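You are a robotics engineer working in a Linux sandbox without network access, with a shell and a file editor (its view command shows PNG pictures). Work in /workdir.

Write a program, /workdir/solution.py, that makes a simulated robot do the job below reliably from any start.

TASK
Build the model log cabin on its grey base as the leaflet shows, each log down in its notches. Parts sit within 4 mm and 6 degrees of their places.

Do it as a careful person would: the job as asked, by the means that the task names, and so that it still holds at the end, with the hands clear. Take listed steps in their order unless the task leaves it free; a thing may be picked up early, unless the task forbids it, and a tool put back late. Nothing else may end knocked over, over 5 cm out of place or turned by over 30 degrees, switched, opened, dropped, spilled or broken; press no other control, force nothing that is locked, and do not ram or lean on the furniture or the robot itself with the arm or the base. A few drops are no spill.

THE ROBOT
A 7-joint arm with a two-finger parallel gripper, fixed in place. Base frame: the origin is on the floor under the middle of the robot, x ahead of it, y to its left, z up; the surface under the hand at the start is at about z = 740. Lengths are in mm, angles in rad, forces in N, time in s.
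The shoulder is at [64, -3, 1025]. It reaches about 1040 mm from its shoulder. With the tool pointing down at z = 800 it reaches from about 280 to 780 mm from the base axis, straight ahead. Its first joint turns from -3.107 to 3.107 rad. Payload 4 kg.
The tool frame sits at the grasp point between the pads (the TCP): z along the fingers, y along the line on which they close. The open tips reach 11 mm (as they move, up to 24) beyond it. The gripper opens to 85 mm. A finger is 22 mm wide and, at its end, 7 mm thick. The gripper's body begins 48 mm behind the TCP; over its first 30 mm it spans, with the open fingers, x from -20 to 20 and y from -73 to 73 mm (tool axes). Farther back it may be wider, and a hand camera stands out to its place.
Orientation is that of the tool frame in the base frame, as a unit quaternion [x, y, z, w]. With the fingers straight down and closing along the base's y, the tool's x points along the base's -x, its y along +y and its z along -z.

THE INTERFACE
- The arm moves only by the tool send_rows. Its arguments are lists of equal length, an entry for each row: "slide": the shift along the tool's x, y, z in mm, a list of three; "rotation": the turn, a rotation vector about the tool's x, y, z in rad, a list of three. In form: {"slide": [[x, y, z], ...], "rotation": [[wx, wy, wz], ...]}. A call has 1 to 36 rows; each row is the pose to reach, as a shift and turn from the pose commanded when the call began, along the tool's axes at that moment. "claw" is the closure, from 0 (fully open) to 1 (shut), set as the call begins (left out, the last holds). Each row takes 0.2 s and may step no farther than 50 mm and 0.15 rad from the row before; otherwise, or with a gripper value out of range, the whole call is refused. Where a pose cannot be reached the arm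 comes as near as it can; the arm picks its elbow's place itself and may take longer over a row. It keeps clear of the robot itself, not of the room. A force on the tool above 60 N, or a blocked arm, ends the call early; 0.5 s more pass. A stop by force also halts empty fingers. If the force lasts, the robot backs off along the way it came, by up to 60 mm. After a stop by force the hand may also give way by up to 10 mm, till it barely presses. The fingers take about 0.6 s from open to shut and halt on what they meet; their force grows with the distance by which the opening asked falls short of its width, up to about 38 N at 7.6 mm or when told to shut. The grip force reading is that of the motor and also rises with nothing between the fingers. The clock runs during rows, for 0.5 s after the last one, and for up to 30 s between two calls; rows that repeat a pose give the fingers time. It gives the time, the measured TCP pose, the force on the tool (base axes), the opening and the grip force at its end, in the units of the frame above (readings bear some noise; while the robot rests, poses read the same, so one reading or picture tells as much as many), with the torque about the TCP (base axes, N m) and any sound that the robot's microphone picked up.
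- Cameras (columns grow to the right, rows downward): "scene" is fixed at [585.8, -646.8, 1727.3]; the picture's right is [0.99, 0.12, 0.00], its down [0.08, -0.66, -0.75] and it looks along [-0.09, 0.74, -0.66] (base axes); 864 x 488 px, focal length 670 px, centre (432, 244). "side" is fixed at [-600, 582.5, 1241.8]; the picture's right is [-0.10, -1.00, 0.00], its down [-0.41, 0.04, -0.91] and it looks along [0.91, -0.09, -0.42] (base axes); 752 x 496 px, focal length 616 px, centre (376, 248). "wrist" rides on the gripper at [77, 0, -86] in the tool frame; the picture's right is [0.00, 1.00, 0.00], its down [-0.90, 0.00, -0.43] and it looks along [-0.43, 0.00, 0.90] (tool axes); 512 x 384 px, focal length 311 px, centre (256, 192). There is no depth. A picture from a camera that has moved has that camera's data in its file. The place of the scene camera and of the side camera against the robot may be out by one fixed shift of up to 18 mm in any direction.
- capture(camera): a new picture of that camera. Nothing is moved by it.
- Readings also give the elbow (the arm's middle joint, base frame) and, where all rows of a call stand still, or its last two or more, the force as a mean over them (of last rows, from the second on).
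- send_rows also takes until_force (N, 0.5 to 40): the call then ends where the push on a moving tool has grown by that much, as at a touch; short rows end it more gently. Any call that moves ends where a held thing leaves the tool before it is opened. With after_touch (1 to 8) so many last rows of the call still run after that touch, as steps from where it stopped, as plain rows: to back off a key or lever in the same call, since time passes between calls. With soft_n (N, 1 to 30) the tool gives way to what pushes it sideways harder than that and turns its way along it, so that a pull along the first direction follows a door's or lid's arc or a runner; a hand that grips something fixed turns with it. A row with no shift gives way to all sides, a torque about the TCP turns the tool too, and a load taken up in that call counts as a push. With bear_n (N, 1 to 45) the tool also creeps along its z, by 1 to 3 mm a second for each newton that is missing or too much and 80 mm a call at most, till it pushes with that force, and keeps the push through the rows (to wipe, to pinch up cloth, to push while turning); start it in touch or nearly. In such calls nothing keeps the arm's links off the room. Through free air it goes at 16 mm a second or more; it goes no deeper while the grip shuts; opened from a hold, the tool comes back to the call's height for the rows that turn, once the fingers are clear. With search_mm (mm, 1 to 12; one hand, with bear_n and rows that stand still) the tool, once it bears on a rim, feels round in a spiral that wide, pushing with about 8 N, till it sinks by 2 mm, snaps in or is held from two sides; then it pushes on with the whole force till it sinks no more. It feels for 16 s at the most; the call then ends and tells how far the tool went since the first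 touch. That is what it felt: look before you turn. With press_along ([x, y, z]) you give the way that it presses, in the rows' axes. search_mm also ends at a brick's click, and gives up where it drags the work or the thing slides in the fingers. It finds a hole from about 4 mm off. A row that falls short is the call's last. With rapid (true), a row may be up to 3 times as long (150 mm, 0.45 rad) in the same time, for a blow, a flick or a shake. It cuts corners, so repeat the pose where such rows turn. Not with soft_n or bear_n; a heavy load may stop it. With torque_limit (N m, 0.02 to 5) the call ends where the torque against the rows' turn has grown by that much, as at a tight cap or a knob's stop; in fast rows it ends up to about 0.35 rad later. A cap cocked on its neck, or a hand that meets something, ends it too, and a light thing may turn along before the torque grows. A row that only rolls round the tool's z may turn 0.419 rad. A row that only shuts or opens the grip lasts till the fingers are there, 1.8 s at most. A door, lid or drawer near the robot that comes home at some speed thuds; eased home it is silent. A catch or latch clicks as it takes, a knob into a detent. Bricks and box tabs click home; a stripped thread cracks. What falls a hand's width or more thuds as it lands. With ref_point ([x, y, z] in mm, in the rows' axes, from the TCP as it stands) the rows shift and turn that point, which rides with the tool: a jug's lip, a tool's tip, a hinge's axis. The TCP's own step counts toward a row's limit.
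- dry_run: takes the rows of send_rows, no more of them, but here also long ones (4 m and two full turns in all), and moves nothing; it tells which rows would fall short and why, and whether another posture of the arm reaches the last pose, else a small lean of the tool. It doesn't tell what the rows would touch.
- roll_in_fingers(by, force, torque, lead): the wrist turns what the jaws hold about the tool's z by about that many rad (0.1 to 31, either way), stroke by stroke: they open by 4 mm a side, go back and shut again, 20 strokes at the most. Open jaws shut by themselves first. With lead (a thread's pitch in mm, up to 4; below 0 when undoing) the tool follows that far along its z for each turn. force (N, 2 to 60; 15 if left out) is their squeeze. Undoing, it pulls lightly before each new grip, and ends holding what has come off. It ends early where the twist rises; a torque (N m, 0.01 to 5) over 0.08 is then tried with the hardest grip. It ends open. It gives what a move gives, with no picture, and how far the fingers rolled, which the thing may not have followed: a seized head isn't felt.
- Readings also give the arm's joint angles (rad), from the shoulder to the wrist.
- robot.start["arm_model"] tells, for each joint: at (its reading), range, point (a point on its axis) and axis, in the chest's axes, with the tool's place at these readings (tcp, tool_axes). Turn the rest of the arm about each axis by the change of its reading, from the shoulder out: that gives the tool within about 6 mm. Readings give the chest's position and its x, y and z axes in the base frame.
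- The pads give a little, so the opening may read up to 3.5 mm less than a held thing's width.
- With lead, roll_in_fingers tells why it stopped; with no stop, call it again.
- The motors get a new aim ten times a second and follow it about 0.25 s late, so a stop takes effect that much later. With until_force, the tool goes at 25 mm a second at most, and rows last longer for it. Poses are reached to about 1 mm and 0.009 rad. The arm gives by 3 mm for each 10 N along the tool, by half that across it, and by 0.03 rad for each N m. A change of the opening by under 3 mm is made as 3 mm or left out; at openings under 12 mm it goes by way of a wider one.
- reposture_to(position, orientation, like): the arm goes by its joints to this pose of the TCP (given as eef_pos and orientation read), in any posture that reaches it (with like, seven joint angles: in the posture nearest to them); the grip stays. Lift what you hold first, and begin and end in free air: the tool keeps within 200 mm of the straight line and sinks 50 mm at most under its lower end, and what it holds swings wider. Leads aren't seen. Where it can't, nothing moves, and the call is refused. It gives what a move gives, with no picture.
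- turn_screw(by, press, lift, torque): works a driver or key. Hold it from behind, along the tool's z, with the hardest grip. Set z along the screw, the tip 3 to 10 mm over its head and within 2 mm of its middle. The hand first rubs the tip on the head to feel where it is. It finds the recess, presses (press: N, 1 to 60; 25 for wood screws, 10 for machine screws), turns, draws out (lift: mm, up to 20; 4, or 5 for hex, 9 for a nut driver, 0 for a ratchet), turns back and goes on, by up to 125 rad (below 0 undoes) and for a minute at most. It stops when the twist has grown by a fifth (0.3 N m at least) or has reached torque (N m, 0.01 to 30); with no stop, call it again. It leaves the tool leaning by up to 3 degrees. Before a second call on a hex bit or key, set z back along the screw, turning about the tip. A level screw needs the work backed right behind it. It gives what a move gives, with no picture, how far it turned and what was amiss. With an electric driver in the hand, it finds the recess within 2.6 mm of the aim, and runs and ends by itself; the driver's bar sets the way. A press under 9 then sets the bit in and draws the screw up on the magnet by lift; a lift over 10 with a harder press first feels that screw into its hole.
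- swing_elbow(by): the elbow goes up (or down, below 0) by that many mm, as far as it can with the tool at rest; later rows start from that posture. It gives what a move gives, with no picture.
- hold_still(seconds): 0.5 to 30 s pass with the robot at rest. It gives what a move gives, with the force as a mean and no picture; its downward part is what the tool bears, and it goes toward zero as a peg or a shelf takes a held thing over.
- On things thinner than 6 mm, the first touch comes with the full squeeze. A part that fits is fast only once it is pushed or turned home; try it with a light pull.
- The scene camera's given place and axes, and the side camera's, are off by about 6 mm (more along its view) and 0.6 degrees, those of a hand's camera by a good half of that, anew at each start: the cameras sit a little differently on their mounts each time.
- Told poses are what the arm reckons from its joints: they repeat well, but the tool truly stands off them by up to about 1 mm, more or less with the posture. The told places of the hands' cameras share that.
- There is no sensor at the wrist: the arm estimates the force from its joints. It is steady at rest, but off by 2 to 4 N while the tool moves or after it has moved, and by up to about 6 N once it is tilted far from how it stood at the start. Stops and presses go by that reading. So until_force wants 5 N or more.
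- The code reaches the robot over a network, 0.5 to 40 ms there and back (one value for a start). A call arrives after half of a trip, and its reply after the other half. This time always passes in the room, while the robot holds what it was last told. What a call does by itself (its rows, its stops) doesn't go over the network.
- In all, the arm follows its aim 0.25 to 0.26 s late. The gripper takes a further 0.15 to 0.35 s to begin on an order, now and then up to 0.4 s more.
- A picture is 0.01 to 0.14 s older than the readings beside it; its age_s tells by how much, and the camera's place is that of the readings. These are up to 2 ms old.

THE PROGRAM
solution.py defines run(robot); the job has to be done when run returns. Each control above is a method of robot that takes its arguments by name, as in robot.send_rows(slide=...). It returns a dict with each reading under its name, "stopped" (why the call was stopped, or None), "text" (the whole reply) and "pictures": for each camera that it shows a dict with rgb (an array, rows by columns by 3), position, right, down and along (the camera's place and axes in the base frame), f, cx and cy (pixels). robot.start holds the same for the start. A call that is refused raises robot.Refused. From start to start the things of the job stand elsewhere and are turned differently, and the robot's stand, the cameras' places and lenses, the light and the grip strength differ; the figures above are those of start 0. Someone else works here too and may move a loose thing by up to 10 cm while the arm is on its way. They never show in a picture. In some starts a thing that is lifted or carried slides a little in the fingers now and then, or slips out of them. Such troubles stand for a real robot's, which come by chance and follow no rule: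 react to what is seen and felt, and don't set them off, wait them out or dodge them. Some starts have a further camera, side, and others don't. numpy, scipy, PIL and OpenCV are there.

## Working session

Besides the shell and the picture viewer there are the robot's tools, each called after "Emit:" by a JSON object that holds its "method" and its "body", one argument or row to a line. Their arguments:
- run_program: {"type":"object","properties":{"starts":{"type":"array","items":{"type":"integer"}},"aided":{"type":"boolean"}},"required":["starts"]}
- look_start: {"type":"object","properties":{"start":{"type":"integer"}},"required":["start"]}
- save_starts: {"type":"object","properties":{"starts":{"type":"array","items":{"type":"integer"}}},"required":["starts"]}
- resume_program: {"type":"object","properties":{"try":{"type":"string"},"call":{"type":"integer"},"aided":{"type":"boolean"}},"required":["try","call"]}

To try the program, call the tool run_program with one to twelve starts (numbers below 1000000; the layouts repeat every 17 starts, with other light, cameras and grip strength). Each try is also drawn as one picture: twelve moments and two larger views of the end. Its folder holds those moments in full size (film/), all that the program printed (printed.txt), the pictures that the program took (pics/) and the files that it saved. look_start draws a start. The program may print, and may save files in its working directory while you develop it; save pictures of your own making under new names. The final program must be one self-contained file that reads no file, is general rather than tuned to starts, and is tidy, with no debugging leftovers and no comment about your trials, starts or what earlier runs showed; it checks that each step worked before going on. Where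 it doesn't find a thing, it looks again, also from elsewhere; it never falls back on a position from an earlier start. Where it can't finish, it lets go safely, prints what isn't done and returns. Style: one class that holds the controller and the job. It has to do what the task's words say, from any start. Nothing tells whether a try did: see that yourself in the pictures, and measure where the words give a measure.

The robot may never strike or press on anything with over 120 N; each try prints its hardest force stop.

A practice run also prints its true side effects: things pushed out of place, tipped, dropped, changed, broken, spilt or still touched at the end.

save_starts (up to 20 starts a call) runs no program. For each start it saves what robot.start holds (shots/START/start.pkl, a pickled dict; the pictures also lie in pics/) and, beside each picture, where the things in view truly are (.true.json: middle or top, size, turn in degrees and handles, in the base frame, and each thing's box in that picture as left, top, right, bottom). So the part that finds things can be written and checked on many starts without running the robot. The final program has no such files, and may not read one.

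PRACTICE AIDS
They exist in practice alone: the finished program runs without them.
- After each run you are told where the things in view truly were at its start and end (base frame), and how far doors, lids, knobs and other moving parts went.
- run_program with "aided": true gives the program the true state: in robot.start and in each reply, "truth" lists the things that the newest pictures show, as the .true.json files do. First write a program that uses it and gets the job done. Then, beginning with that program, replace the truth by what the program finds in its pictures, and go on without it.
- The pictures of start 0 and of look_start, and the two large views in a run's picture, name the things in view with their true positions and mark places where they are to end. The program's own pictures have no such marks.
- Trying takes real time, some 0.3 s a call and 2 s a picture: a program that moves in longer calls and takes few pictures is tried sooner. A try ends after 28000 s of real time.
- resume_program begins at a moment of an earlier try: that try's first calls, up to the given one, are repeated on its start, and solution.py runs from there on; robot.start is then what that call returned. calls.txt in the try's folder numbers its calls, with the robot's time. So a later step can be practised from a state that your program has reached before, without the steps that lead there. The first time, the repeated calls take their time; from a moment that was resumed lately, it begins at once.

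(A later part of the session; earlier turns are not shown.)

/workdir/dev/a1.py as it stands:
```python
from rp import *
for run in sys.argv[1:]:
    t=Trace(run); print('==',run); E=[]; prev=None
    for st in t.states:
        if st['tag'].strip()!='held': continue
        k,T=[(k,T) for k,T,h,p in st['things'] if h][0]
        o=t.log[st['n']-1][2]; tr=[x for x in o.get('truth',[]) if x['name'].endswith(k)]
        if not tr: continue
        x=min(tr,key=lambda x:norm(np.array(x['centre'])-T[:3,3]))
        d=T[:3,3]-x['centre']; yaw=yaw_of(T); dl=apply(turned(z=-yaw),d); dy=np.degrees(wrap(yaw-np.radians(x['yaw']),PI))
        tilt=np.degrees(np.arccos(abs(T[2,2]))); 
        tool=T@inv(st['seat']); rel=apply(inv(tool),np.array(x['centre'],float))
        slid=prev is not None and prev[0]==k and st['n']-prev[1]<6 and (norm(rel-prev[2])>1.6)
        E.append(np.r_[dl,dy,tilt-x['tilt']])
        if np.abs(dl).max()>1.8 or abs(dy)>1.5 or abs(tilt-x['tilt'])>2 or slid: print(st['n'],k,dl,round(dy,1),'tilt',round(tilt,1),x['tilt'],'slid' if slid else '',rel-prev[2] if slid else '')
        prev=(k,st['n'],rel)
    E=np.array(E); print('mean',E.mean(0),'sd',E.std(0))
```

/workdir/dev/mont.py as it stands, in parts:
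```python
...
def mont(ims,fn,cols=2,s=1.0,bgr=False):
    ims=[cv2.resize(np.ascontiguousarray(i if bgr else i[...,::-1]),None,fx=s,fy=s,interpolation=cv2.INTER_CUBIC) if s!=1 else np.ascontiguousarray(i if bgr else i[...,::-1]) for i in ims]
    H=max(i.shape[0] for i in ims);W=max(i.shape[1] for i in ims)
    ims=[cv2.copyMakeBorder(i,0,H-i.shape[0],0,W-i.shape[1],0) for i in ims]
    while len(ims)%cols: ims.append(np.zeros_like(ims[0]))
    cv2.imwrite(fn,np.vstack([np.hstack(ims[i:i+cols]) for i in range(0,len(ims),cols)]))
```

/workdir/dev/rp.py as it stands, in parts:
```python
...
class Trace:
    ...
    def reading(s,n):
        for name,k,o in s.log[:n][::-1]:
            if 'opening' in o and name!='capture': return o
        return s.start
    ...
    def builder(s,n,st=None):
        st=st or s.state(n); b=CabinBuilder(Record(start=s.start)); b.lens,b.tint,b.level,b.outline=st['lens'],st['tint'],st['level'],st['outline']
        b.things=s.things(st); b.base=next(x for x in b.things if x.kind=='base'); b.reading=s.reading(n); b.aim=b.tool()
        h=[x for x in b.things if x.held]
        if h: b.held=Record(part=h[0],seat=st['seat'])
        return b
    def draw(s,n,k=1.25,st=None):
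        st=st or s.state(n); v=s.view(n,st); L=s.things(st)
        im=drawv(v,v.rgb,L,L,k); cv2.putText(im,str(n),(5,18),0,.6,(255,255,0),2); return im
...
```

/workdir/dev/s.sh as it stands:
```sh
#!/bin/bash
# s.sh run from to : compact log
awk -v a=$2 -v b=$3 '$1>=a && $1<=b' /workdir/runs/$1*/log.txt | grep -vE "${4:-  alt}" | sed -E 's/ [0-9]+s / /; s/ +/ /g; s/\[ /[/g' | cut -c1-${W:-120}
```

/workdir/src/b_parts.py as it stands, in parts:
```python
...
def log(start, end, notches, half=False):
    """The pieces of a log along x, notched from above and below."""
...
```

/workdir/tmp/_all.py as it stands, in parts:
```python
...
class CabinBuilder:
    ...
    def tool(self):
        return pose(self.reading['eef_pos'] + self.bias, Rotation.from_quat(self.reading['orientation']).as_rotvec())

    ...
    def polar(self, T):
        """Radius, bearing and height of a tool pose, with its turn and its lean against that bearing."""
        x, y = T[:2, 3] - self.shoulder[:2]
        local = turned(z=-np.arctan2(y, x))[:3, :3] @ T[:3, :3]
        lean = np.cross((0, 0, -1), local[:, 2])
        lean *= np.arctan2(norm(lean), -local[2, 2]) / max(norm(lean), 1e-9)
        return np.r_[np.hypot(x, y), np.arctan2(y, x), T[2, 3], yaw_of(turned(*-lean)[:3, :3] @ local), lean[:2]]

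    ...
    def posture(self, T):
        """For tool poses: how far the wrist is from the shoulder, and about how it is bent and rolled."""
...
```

```bash
cd /workdir; dev/s.sh 009_start0 47 72 'xx' | head -22; echo; dev/s.sh 009_start7 47 62 'xx'; echo; dev/s.sh 009_start1 308 326; cd dev;  python a1.py 009_start0 009_start7 | grep door
```

```text
47 alt 0.57 0.58 [0.46 0.02 0.65 -0.1 0.52 0.01]
47 held 0.68 [-0.02 0.03 0.02 -0.11 0. 0. ] 12.1
49 alt 0.58 0.6 [0.6 0. 0.75 -0.1 0.66 0. ]
49 held 0.7 [0.05 0. 0.01 -0.04 -0. 0. ] 12.1
49 cabin [-0.31 -0.07 0.19 0.01 -0.01 -0.03]
51 alt 0.6 0.67 [0.75 -0.05 1.21 -0.16 0.66 -0.02]
51 held 0.72 [0.07 -0.02 0. -0.08 0. -0. ] 12.1
51 cabin [-0.2 0.04 0.03 0. 0. 0.03]
52 send None err [0.33 -0.72 0.18 -0.32 0. 0.02] F [-1.2, -1.4, -0.7] open 12.1 
53 alt 0.38 0.66 [-0.35 -0.2 3.9 -0.25 4.23 -0.03]
53 held 0.66 [-0.11 -0.23 3.89 -0.37 4.23 -0.03] 12.1
53 down 0.0 0.0 4.21 5.98
55 alt 0.41 0.55 [1.75 0.17 -0.22 0.46 -2.96 0.02]
55 held 0.55 [1.84 0.15 -0.23 0.39 -2.97 0.02] 12.1
55 cabin [0.29 0.24 -0.15 0.01 -0. 0. ]
56 send stopped in row 6: the force on the tool chang err [1.39 0.43 -3.63 0.12 0.06 0.09] F [-1.0, -0.6, -0.4] open 12.
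57 alt 0.34 0.43 [0.48 0.01 -1.16 -0.04 -1.56 -0.03]
57 held 0.43 [0.48 0.03 -1.15 0.05 -1.57 -0.03] 12.1
57 down 1.1 0.0 2.99 3.62
59 alt 0.45 0.55 [0.49 0. -0.56 0. -2.42 -0.02]
59 held 0.55 [0.47 -0.01 -0.57 -0.04 -2.42 -0.02] 12.1
59 cabin [-0.45 0.03 0.14 -0. 0. 0. ]

47 alt 0.51 0.61 [0.06 0.01 0.27 0.04 -1.14 -0.01]
47 held 0.61 [0.19 0.09 0.29 0.11 -1.15 -0.02] 12.2
49 alt 0.59 0.62 [-0.15 -0. 0.03 -0.02 0.35 0. ]
49 held 0.71 [0.02 -0.01 0. -0.01 0.01 0. ] 12.2
49 cabin [0.18 0.05 0.2 -0.01 0. -0.04]
51 alt 0.63 0.55 [-1.73 -0.03 0.2 -0.1 2.49 0.04]
51 held 0.75 [-0.01 -0.08 0.03 -0.11 0.01 0.01] 12.2
51 cabin [0.66 -0.18 -0.12 0.02 0.01 -0.02]
52 send None err [0.11 -0.14 -0.38 0.04 -0.1 0.33] F [-0.6, 2.6, 0.5] open 12.2 
53 alt 0.47 0.69 [-0.27 -0.08 4.49 -0.07 -3.61 0.01]
53 held 0.69 [-0.25 -0.15 4.51 -0.25 -3.61 0.03] 12.2
53 down 0.0 0.0 5.34 6.8
55 alt 0.6 0.54 [-0.92 0.09 -1.55 0.16 2.9 0.02]
55 held 0.72 [-0.18 -0.03 -0.02 -0.07 0.02 0.01] 12.2
55 cabin [-0.48 0.17 -0.06 0. -0.01 -0.01]
56 send stopped in row 6: the force on the tool chang err [-1.08 -1.11 -6.06 -0.23 0.16 0.17] F [-3.1, 3.7, -0.2] open 1
57 alt 0.29 0.41 [-0.83 0.08 -1.25 0.13 2.25 0. ]
57 held 0.41 [-0.86 0.09 -1.26 0.17 2.25 0. ] 12.2
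57 down 1.1 0.0 5.16 6.19
59 alt 0.52 0.68 [-2.32 0.2 0.31 0.29 3.25 -0.04]
59 held 0.68 [-2.36 0.19 0.3 0.31 3.26 -0.04] 12.2
59 cabin [-0.15 0.11 0.03 -0.01 0. -0. ]
60 send stopped in row 5: the force on the tool chang err [3.39 -0.3 -10.39 0.14 0.34 -0.05] F [-1.3, 0.7, -2.8] open 12
61 alt 0.54 0.68 [1.3 -0.14 -1.14 -0.2 -0.7 0.08]
61 held 0.68 [1.37 -0.14 -1.14 -0.26 -0.69 0.08] 12.2
61 down -1.1 0.0 9.45 9.61

308 send None err [0.38 0.31 -0.23 0.13 0.04 -0.12] F [0.9, -0.3, -0.2] open 24.0 
309 send None err [0.23 0.22 -0.29 0.11 0.03 -0.1 ] F [1.2, -0.2, 0.0] open 12.0 
311 held 0.57 [-0.23 0.01 1.13 -0.91 -0.66 -0.12] 12.0
313 held 0.48 [-0.34 -0.85 2.12 -1.26 -1.36 -0. ] 12.0
313 cabin [-0.25 -0.2 0.06 0.04 -0. -0.04]
315 held 0.62 [0.22 -0.02 -0.03 -0.07 -0.01 -0.01] 12.0
315 cabin [-0.2 0.04 0.11 0.01 -0. 0.05]
316 send fell short err [1.04 -0.2 -4.25 -0.19 -0.52 0.12] F [1.1, -0.3, 3.5] open 12.0 [0.571, 0.768, -0.033, 1.29, 0.0
317 held 0.61 [0.03 0. -0.03 -0.02 -0.01 -0.01] 12.0
317 down 0.0 0.0 4.27 4.95
319 held 0.62 [0.1 -0.01 -0.03 -0.04 -0.01 -0.01] 12.0
319 cabin [0.22 -0.07 0.15 -0. 0.01 0. ]
320 send None err [0.68 0.83 -2.33 0.43 -0.13 -0.19] F [-0.1, -1.1, 8.0] open 12.0 
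321 held 0.55 [0.97 -0.06 0.21 -0.39 -2.36 -0.26] 12.0
321 down 1.1 0.0 2.77 6.17
323 held 0.55 [-0.03 -0.03 0.03 -0.09 0.01 -0. ] 12.0
323 cabin [0.09 -0.04 0.17 -0.01 0.01 -0.03]
324 send None err [1.22 0.49 -1.67 0.32 0.05 0.04] F [0.3, 0.2, 8.8] open 12.0 
325 held 0.55 [0.74 -0.04 0.62 0.17 -2.59 -0.32] 12.0
325 down -1.1 0.0 3.23 6.59
308 cabin [-0.31 -0.23 -0.7 0.02 0.03 -0. ]
308 seated gable 0.45 [-1.05 0.71 -0.04 0.47 -0.2 0.58] 0.39
308 grip gable 0.28 0.0 -0.0 24
310 confirm chimney True [478.78 337.37 759.86] [-2.04 -0.75 0.08 0. 0. -1.94] 0.54
312 send None err [0.7 -0.05 0.91 0.14 -0.17 0.01] F [0.3, 0.4, -0.6] open 24.5 
313 send None err [0.56 0.06 0.67 0.11 -0.14 0.01] F [0.9, 0.3, 0.0] open 12.1 
315 held 0.57 [-0.35 -0.22 0.87 -1.59 1.39 0.16] 12.1
317 held 0.6 [0.07 0.06 0.02 0.09 0. 0.03] 12.1
317 cabin [0.19 -0.04 0.36 -0.03 -0.01 -0.01]
319 held 0.58 [0.04 0.16 -0. 0.23 0.02 0.06] 12.1
319 cabin [-0.05 0.13 -0.08 0.03 0.01 0.03]
320 send None err [-0.1 0.26 -1.05 -0.31 -0.08 -0.03] F [-0.7, 0.6, 1.8] open 12.1 
321 held 0.6 [-0.04 0.06 -0.02 0.09 0.01 0.03] 12.1
321 down 0.0 0.0 1.5 1.69
324 cabin [-0.05 0.07 -0.09 0. -0.02 -0.05]
324 seated gable 0.54 [1.51 -0.51 0.6 -1.1 0.69 0.39] 1.71
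324 grip beam 0.53 0.0 0.3 22
53 door [0.23 0.36 3.63] -0.0 tilt 4.3 0  
55 door [1.62 0.89 3.27] 0.0 tilt 3.0 4  
57 door [2.43 0.57 2.25] -0.1 tilt 1.6 1  
59 door [2.91 0.82 1.02] -0.1 tilt 2.5 0  
65 door [0.67 0.29 2.46] 0.0 tilt 1.4 1  
53 door [-1.45 -0.27  3.49] 0.4 tilt 3.6 1  
55 door [-0.99 -0.19  2.72] 0.5 tilt 0.3 4  
57 door [-1.61 -0.08  2.24] 0.5 tilt 2.5 4  
59 door [-4.46 -0.64  2.11] -0.2 tilt 3.5 2  
61 door [-2.87  0.1   0.57] -0.2 tilt 0.5 1  
63 door [-3.9  -0.14  0.99] -0.2 tilt 0.3 1  
65 door [-3.71 -0.12  0.73] -0.2 tilt 0.3 1  
67 door [-2.25 -0.34 -0.24] 0.4 tilt 1.0 0  
69 door [-2.14 -0.17  3.98] 0.4 tilt 2.9 1  
71 door [-2.42 -0.17  3.79] -0.2 tilt 0.1 4  
73 door [-1.94  0.22  4.05] 0.5 tilt 0.2 4  
75 door [-2.46  0.08  1.84] 0.6 tilt 2.5 4  
77 door [-2.3  -0.12  0.26] 0.6 tilt 1.1 2  
```

```bash
cd /workdir/dev; python a1.py 009_start4 | tail -4; python - <<'E'
from rp import *
t=Trace('009_start4'); ims=[t.draw(n,1.5)[100:500,180:580] for n in (115,117,119)]
t=Trace('009_start9'); ims+=[t.draw(n,1.5)[100:500,180:580] for n in (137,141,143)]
for n in (123,125,137,141,143): print(n,[(x['centre'],x['yaw'],x['tilt']) for x in t.log[n-1][2]['truth'] if x['name']=='short log'])
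mont(ims,'/workdir/tmp/o.png',3)
E
./s.sh 009_start9 117 132
```

```text
115 short log [ 1.8  -1.84 -0.63] -0.0 tilt 0.4 0  
117 short log [ 5.29 -1.25  5.17] -0.1 tilt 8.6 1  
119 short log [ 7.61 -1.78  8.75] 0.1 tilt 10.1 9  
mean [ 0.94 -0.05  0.27  0.07  0.3 ] sd [2.26 1.29 2.27 0.16 1.76]
123 [([442.0, 483.0, 776.0], 133.0, 0), ([769.0, -41.0, 751.0], 56.0, 0), ([807.0, 33.0, 751.0], -40.0, 0), ([883.0, 132.0, 787.0], 28.0, 1)]
125 [([442.0, 483.0, 776.0], 133.0, 0), ([769.0, -41.0, 751.0], 56.0, 0), ([807.0, 33.0, 751.0], -40.0, 0), ([837.0, 221.0, 751.0], 26.0, 90)]
137 [([442.0, 483.0, 776.0], 133.0, 0), ([769.0, -41.0, 751.0], 56.0, 0), ([807.0, 33.0, 751.0], -40.0, 0), ([837.0, 220.0, 786.0], 26.0, 90)]
141 [([442.0, 483.0, 776.0], 133.0, 0), ([769.0, -41.0, 751.0], 56.0, 0), ([807.0, 33.0, 751.0], -40.0, 0), ([523.0, 396.0, 784.0], -47.0, 90)]
143 [([442.0, 483.0, 776.0], 133.0, 0), ([769.0, -41.0, 751.0], 56.0, 0), ([807.0, 33.0, 751.0], -40.0, 0), ([524.0, 396.0, 782.0], -47.0, 90)]
120 send None err [-1.04 2.06 1.38 0. -0.23 0.15] F [-0.9, -2.5, 0.8] open 31.9 
121 send None err [-0.81 1.75 0.99 0. -0.2 0.13] F [-0.8, -2.5, 0.7] open 22.0 
123 held 0.76 [0.42 0.14 -1.03 0.35 -0.01 0.3 ] 22.0
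124 send stopped in row 9: the held thing left the too err [301.49 -78.88 94.77 20.08 -7.27 -50.82] F [-1.4, -1.6, -0.1]
124 heard: thud
124 FORGET short log [798.46 235.16 831.01]
130 confirm short log True [767.88 -42.75 749.61] [-1.5 -0.18 0.02 0. -0. 0.47] 0.57
130 detect short log:0.44@836,220 missing []
130 grip short log 0.88 0.0 -0.39 32
```

View /workdir/tmp/o.png

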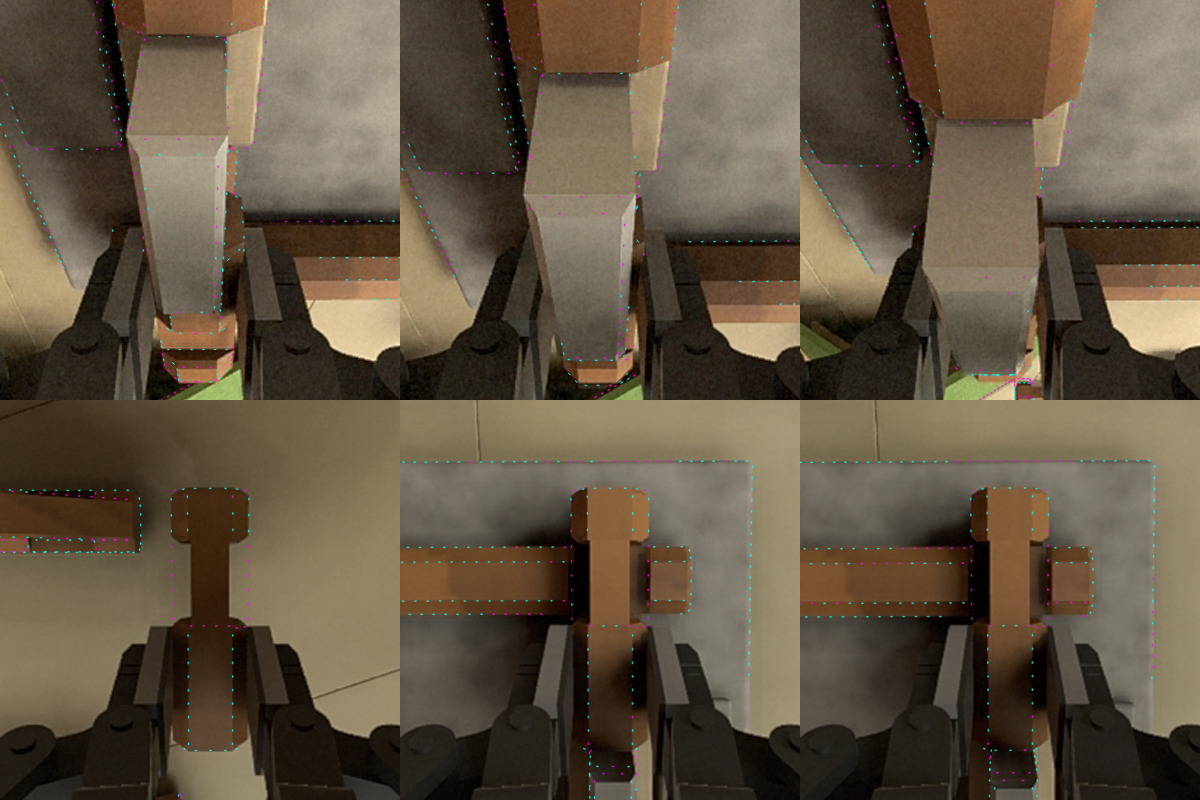

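```bash
cd /workdir/dev; W=170 ./s.sh 009_start0 362 399 | head -30; python - <<'E'
from rp import *
t=Trace('009_start0'); b=t.builder(366)
for n in (364,366,367):
    b.reading=t.log[n-1][2]; print(n,b.posture(b.tool()),b.polar(b.tool()),b.reading['joint angles'])
print(t.log[366][2]['text'][-300:])
ims=[t.draw(365,.9),t.draw(371,.9)]
t=Trace('009_start7'); ims+=[t.draw(n,.9) for n in (234,236)]
print([(x['centre'],x['yaw'],x['tilt']) for x in t.log[235][2]['truth'] if x['name']=='long log'])
mont(ims,'/workdir/tmp/o.png',2)
E
./s.sh 009_start7 228 262
```

```text
362 cabin [0.47 -0.02 -0.07 -0.01 0.02 0.04]
362 seated beam 0.63 [0.1 -0.32 0.06 0.22 -0.08 0.23] 0.22
362 grip roof 5.34 0.6 -0.0 24
366 send None err [-1.39 0.79 0.39 -0.23 0.1 -0.08] F [-0.1, -3.1, -0.3] open 25.0 
367 send fell short err [0.18 -4.1 -4.16 0.4 0.11 -0.19] F [-1.4, -2.2, 2.5] open 0.0 [1.257, 1.3, 0.079, 0.449, -0.202, 0.794, -1.349]
369 send fell short err [-0.43 4.01 4.72 -0.52 -0.33 0.07] F [-2.3, -2.1, 1.3] open 24.2 [1.25, 1.107, 0.058, 0.733, -0.202, 0.728, -1.318]
369 grip roof 5.31 0.6 -0.0 24
371 confirm roof True [352.51 865. 740.18] [-0.27 -7.63 0.14 -0.12 0.04 -0.04] 0.51
371 grip roof 5.48 0.6 -0.0 24
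375 send None err [0.25 0.05 -0.48 0.17 -0.25 -0.01] F [-1.1, -1.8, 1.5] open 24.2 
376 send fell short err [-0.29 -4.01 -3.56 0.57 0.26 0.1 ] F [-2.1, -1.1, 5.0] open 0.0 [1.258, 1.337, 0.089, 0.372, -0.199, 0.826, -1.37]
377 send fell short err [0.31 4.14 2.95 -0.48 0.25 -0.1 ] F [-3.4, -3.4, -0.8] open 24.2 [1.26, 1.342, 0.091, 0.368, -0.197, 0.831, -1.372]
378 grip roof 5.48 0.6 -0.0 24
380 confirm roof True [354.4 873.54 740.24] [-0.24 -8.79 -0.12 0.01 0.01 -0.14] 0.52
380 grip roof 5.75 0.66 -0.0 24
384 send None err [-0.2 0.15 -0.01 -0.11 0. 0.01] F [-1.4, -1.7, 0.6] open 24.2 
385 send fell short err [-0.12 -3.43 -3.19 0.17 0.09 -0.01] F [-4.1, -2.2, 4.2] open 0.0 [1.257, 1.311, 0.07, 0.466, -0.213, 0.705, -1.339]
386 send fell short err [0.06 3.94 3.52 -0.27 -0.2 0.06] F [-1.3, -0.6, 0.3] open 24.2 [1.255, 1.318, 0.068, 0.463, -0.215, 0.709, -1.339]
387 grip roof 5.74 0.66 -0.0 24
389 confirm roof True [355.96 881.54 739.93] [0.04 -8.04 -0.16 -0. 0.02 -0.19] 0.5
389 grip roof 5.94 0.66 -0.0 24
393 send None err [1.1 -0.81 0.03 -0.13 -0.24 -0.1 ] F [-1.0, -2.1, -0.5] open 24.2 
394 send fell short err [0.75 -5.05 -3.92 0.42 -0.03 -0.13] F [-1.1, -2.7, 6.3] open 0.0 [1.255, 1.361, 0.082, 0.344, -0.213, 0.773, -1.358]
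396 send fell short err [-0.78 4.07 3.34 -0.08 0.01 -0.15] F [-0.3, -2.0, 0.4] open 24.2 [1.255, 1.119, 0.052, 0.756, -0.215, 0.614, -1.307]
396 grip roof 5.95 0.66 -0.0 24
398 confirm roof True [357.61 887.68 740.08] [-0.13 -6.2 -0.05 0.01 0.01 -0.22] 0.51
399 end [-0.39 -1.03 -3.92 6.82 2.24 -6.53] 739.2 603.5
228 send None err [-0.27 -0.46 0.51 -0.11 0.03 0.06] F [-1.0, 2.5, -2.3] open 31.9 
229 send None err [-0.17 -0.47 0.34 -0.09 0.03 0.05] F [-1.5, 2.7, -1.7] open 22.0 
231 held 0.47 [-1.35 -0.09 -13.13 -0.73 -0.18 0.05] 22.0
232 send stopped in row 27: the held thing left the to err [-37.01 -17.13 -7.61 0.28 0.16 23.73] F [-1.5, 2.6, -1.3] ope
232 FORGET long log [623.12 420.74 833.83]
238 detect missing ['long log']Traceback (most recent call last):
  File "<stdin>", line 4, in <module>
  File "/workdir/tmp/_all.py", line 645, in tool
    return pose(self.reading['eef_pos'] + self.bias, Rotation.from_quat(self.reading['orientation']).as_rotvec())
                ~~~~~~~~~~~~^^^^^^^^^^^
KeyError: 'eef_pos'
```

View /workdir/tmp/o.png

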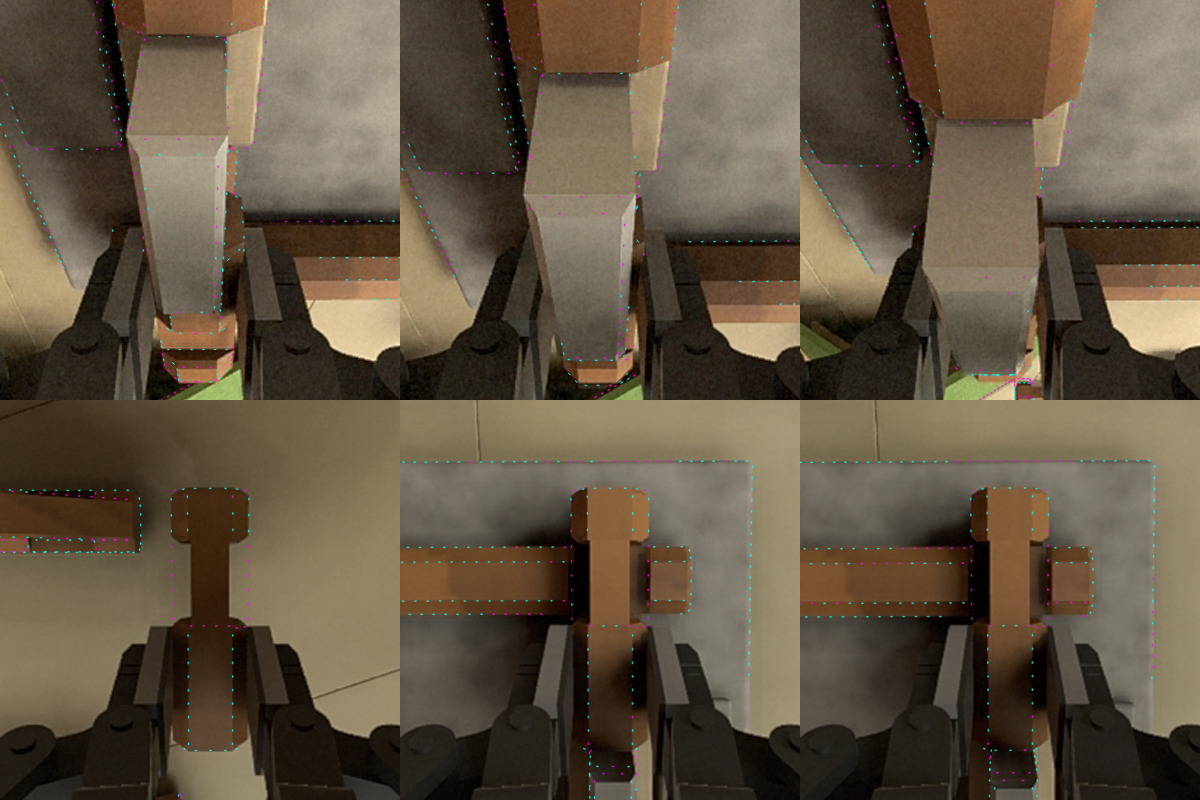

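```bash
cd /workdir/dev; python - <<'E'
from rp import *
t=Trace('009_start7'); ims=[t.draw(n,.8) for n in (231,234,236,238)]
print([(x['centre'],x['yaw'],x['tilt']) for x in t.log[235][2]['truth'] if x['name']=='long log'])
t=Trace('009_start1'); ims+=[t.draw(n,.8) for n in (383,385)]
mont(ims,'/workdir/tmp/o.png',3)
E
./s.sh 009_start1 376 413 '  alt|cabin' | cut -c1-100 | head -20; ./s.sh 009_start5 124 140 '  alt'
```

```text
[([614.0, 51.0, 751.0], -46.0, 0), ([636.0, 107.0, 751.0], -45.0, 0), ([646.0, 458.0, 789.0], 85.0, 72), ([609.0, 460.0, 776.0], -47.0, 0)]
376 send None err [-0.15 0.01 -0.62 -0.02 -0. 0.16] F [0.4, -0.1, 0.4] open 32.0 
377 send None err [-0.13 0.01 -0.53 -0.02 -0. 0.13] F [0.4, 0.0, 0.4] open 22.0 
379 held 0.59 [-1.13 0.1 -0.21 0.14 6.68 0.01] 22.0
381 held 0.72 [0.04 0.02 0. 0.01 -0. 0. ] 22.0
383 held 0.55 [-0. 0.06 0. 0.04 -0.01 0. ] 22.0
384 send stopped in row 5: the force on the tool chang err [1.27 0.2 -10.4 0.34 -0.11 -0.09] F [0.4,
385 held 0.44 [0.01 -0.01 0.01 -0.01 -0.01 -0. ] 22.0
385 down 0.0 0.0 11.03 11.08
387 held 0.51 [-0. -0.01 0. -0.01 -0.01 -0. ] 22.0
388 send stopped in row 5: the force on the tool chang err [1.96 0.32 -11.03 -0.37 0.04 -0.1 ] F [0.
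389 held 0.45 [0.03 0. 0.01 -0. -0.01 -0. ] 22.0
389 down 1.1 0.0 11.52 11.6
391 held 0.48 [-0.01 0. 0. -0. -0. -0. ] 22.0
392 send stopped in row 5: the force on the tool chang err [0.94 -0.12 -11.25 0.26 0.01 0.41] F [-0.
393 held 0.47 [-0. -0.01 0. -0.01 -0.01 -0. ] 22.0
393 down -1.1 0.0 11.36 11.41
395 held 0.47 [0.01 -0. -0. -0.02 0. -0.01] 22.0
396 send stopped in row 5: the force on the tool chang err [1.23 -0.75 -10.81 -0.12 -0.28 -0.18] F [
397 held 0.46 [0.02 0.04 1.28 0.03 -1.88 0.01] 22.0
397 down 0.0 1.1 12.34 12.67
126 held 0.41 [0.09 -0.06 0.01 0.05 -0.01 -0.01] 21.8
126 cabin [-0.54 0.12 0.09 0.01 -0.01 0.03]
128 held 0.46 [0.03 -0.05 0.01 0.04 -0.02 -0.02] 21.8
128 cabin [0.12 -0.06 0.2 0.02 -0.01 0.07]
129 send None err [-0.38 0.83 0.49 0.33 0. -0.19] F [1.6, 0.2, 1.9] open 21.8 
130 held 0.51 [2.53 -0.03 3.78 -0.19 -3.57 -0.19] 21.8
130 down 0.0 0.0 3.86 5.76
132 held 0.53 [-0.03 -0.04 -0.01 -0.03 0.01 -0.03] 21.8
132 cabin [0.01 0.32 -0.2 -0.01 0.01 0.04]
133 send None err [0.2 0.97 -3.05 0.02 0.15 -0.06] F [-0.1, -1.1, 5.8] open 21.8 
134 held 0.51 [0.01 0.02 -0. -0.03 -0. 0.01] 21.8
134 down 1.1 0.0 3.13 3.25
136 held 0.54 [-0.01 -0.02 0.01 -0.05 -0. -0.01] 21.8
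136 cabin [-0.35 0.03 -0.05 -0.02 -0.03 0.04]
137 send None err [2.51 0.94 -2.54 -0.12 0.27 -0.14] F [-3.0, 1.0, 4.0] open 21.8 
138 held 0.48 [-0.03 0.02 -0. -0.03 0. 0.01] 21.8
138 down -1.1 0.0 3.26 3.48
140 held 0.49 [0. -0.02 -0. -0.03 0. 0.01] 21.8
140 cabin [-0.12 -0. 0.13 -0.01 -0. -0.06]
```

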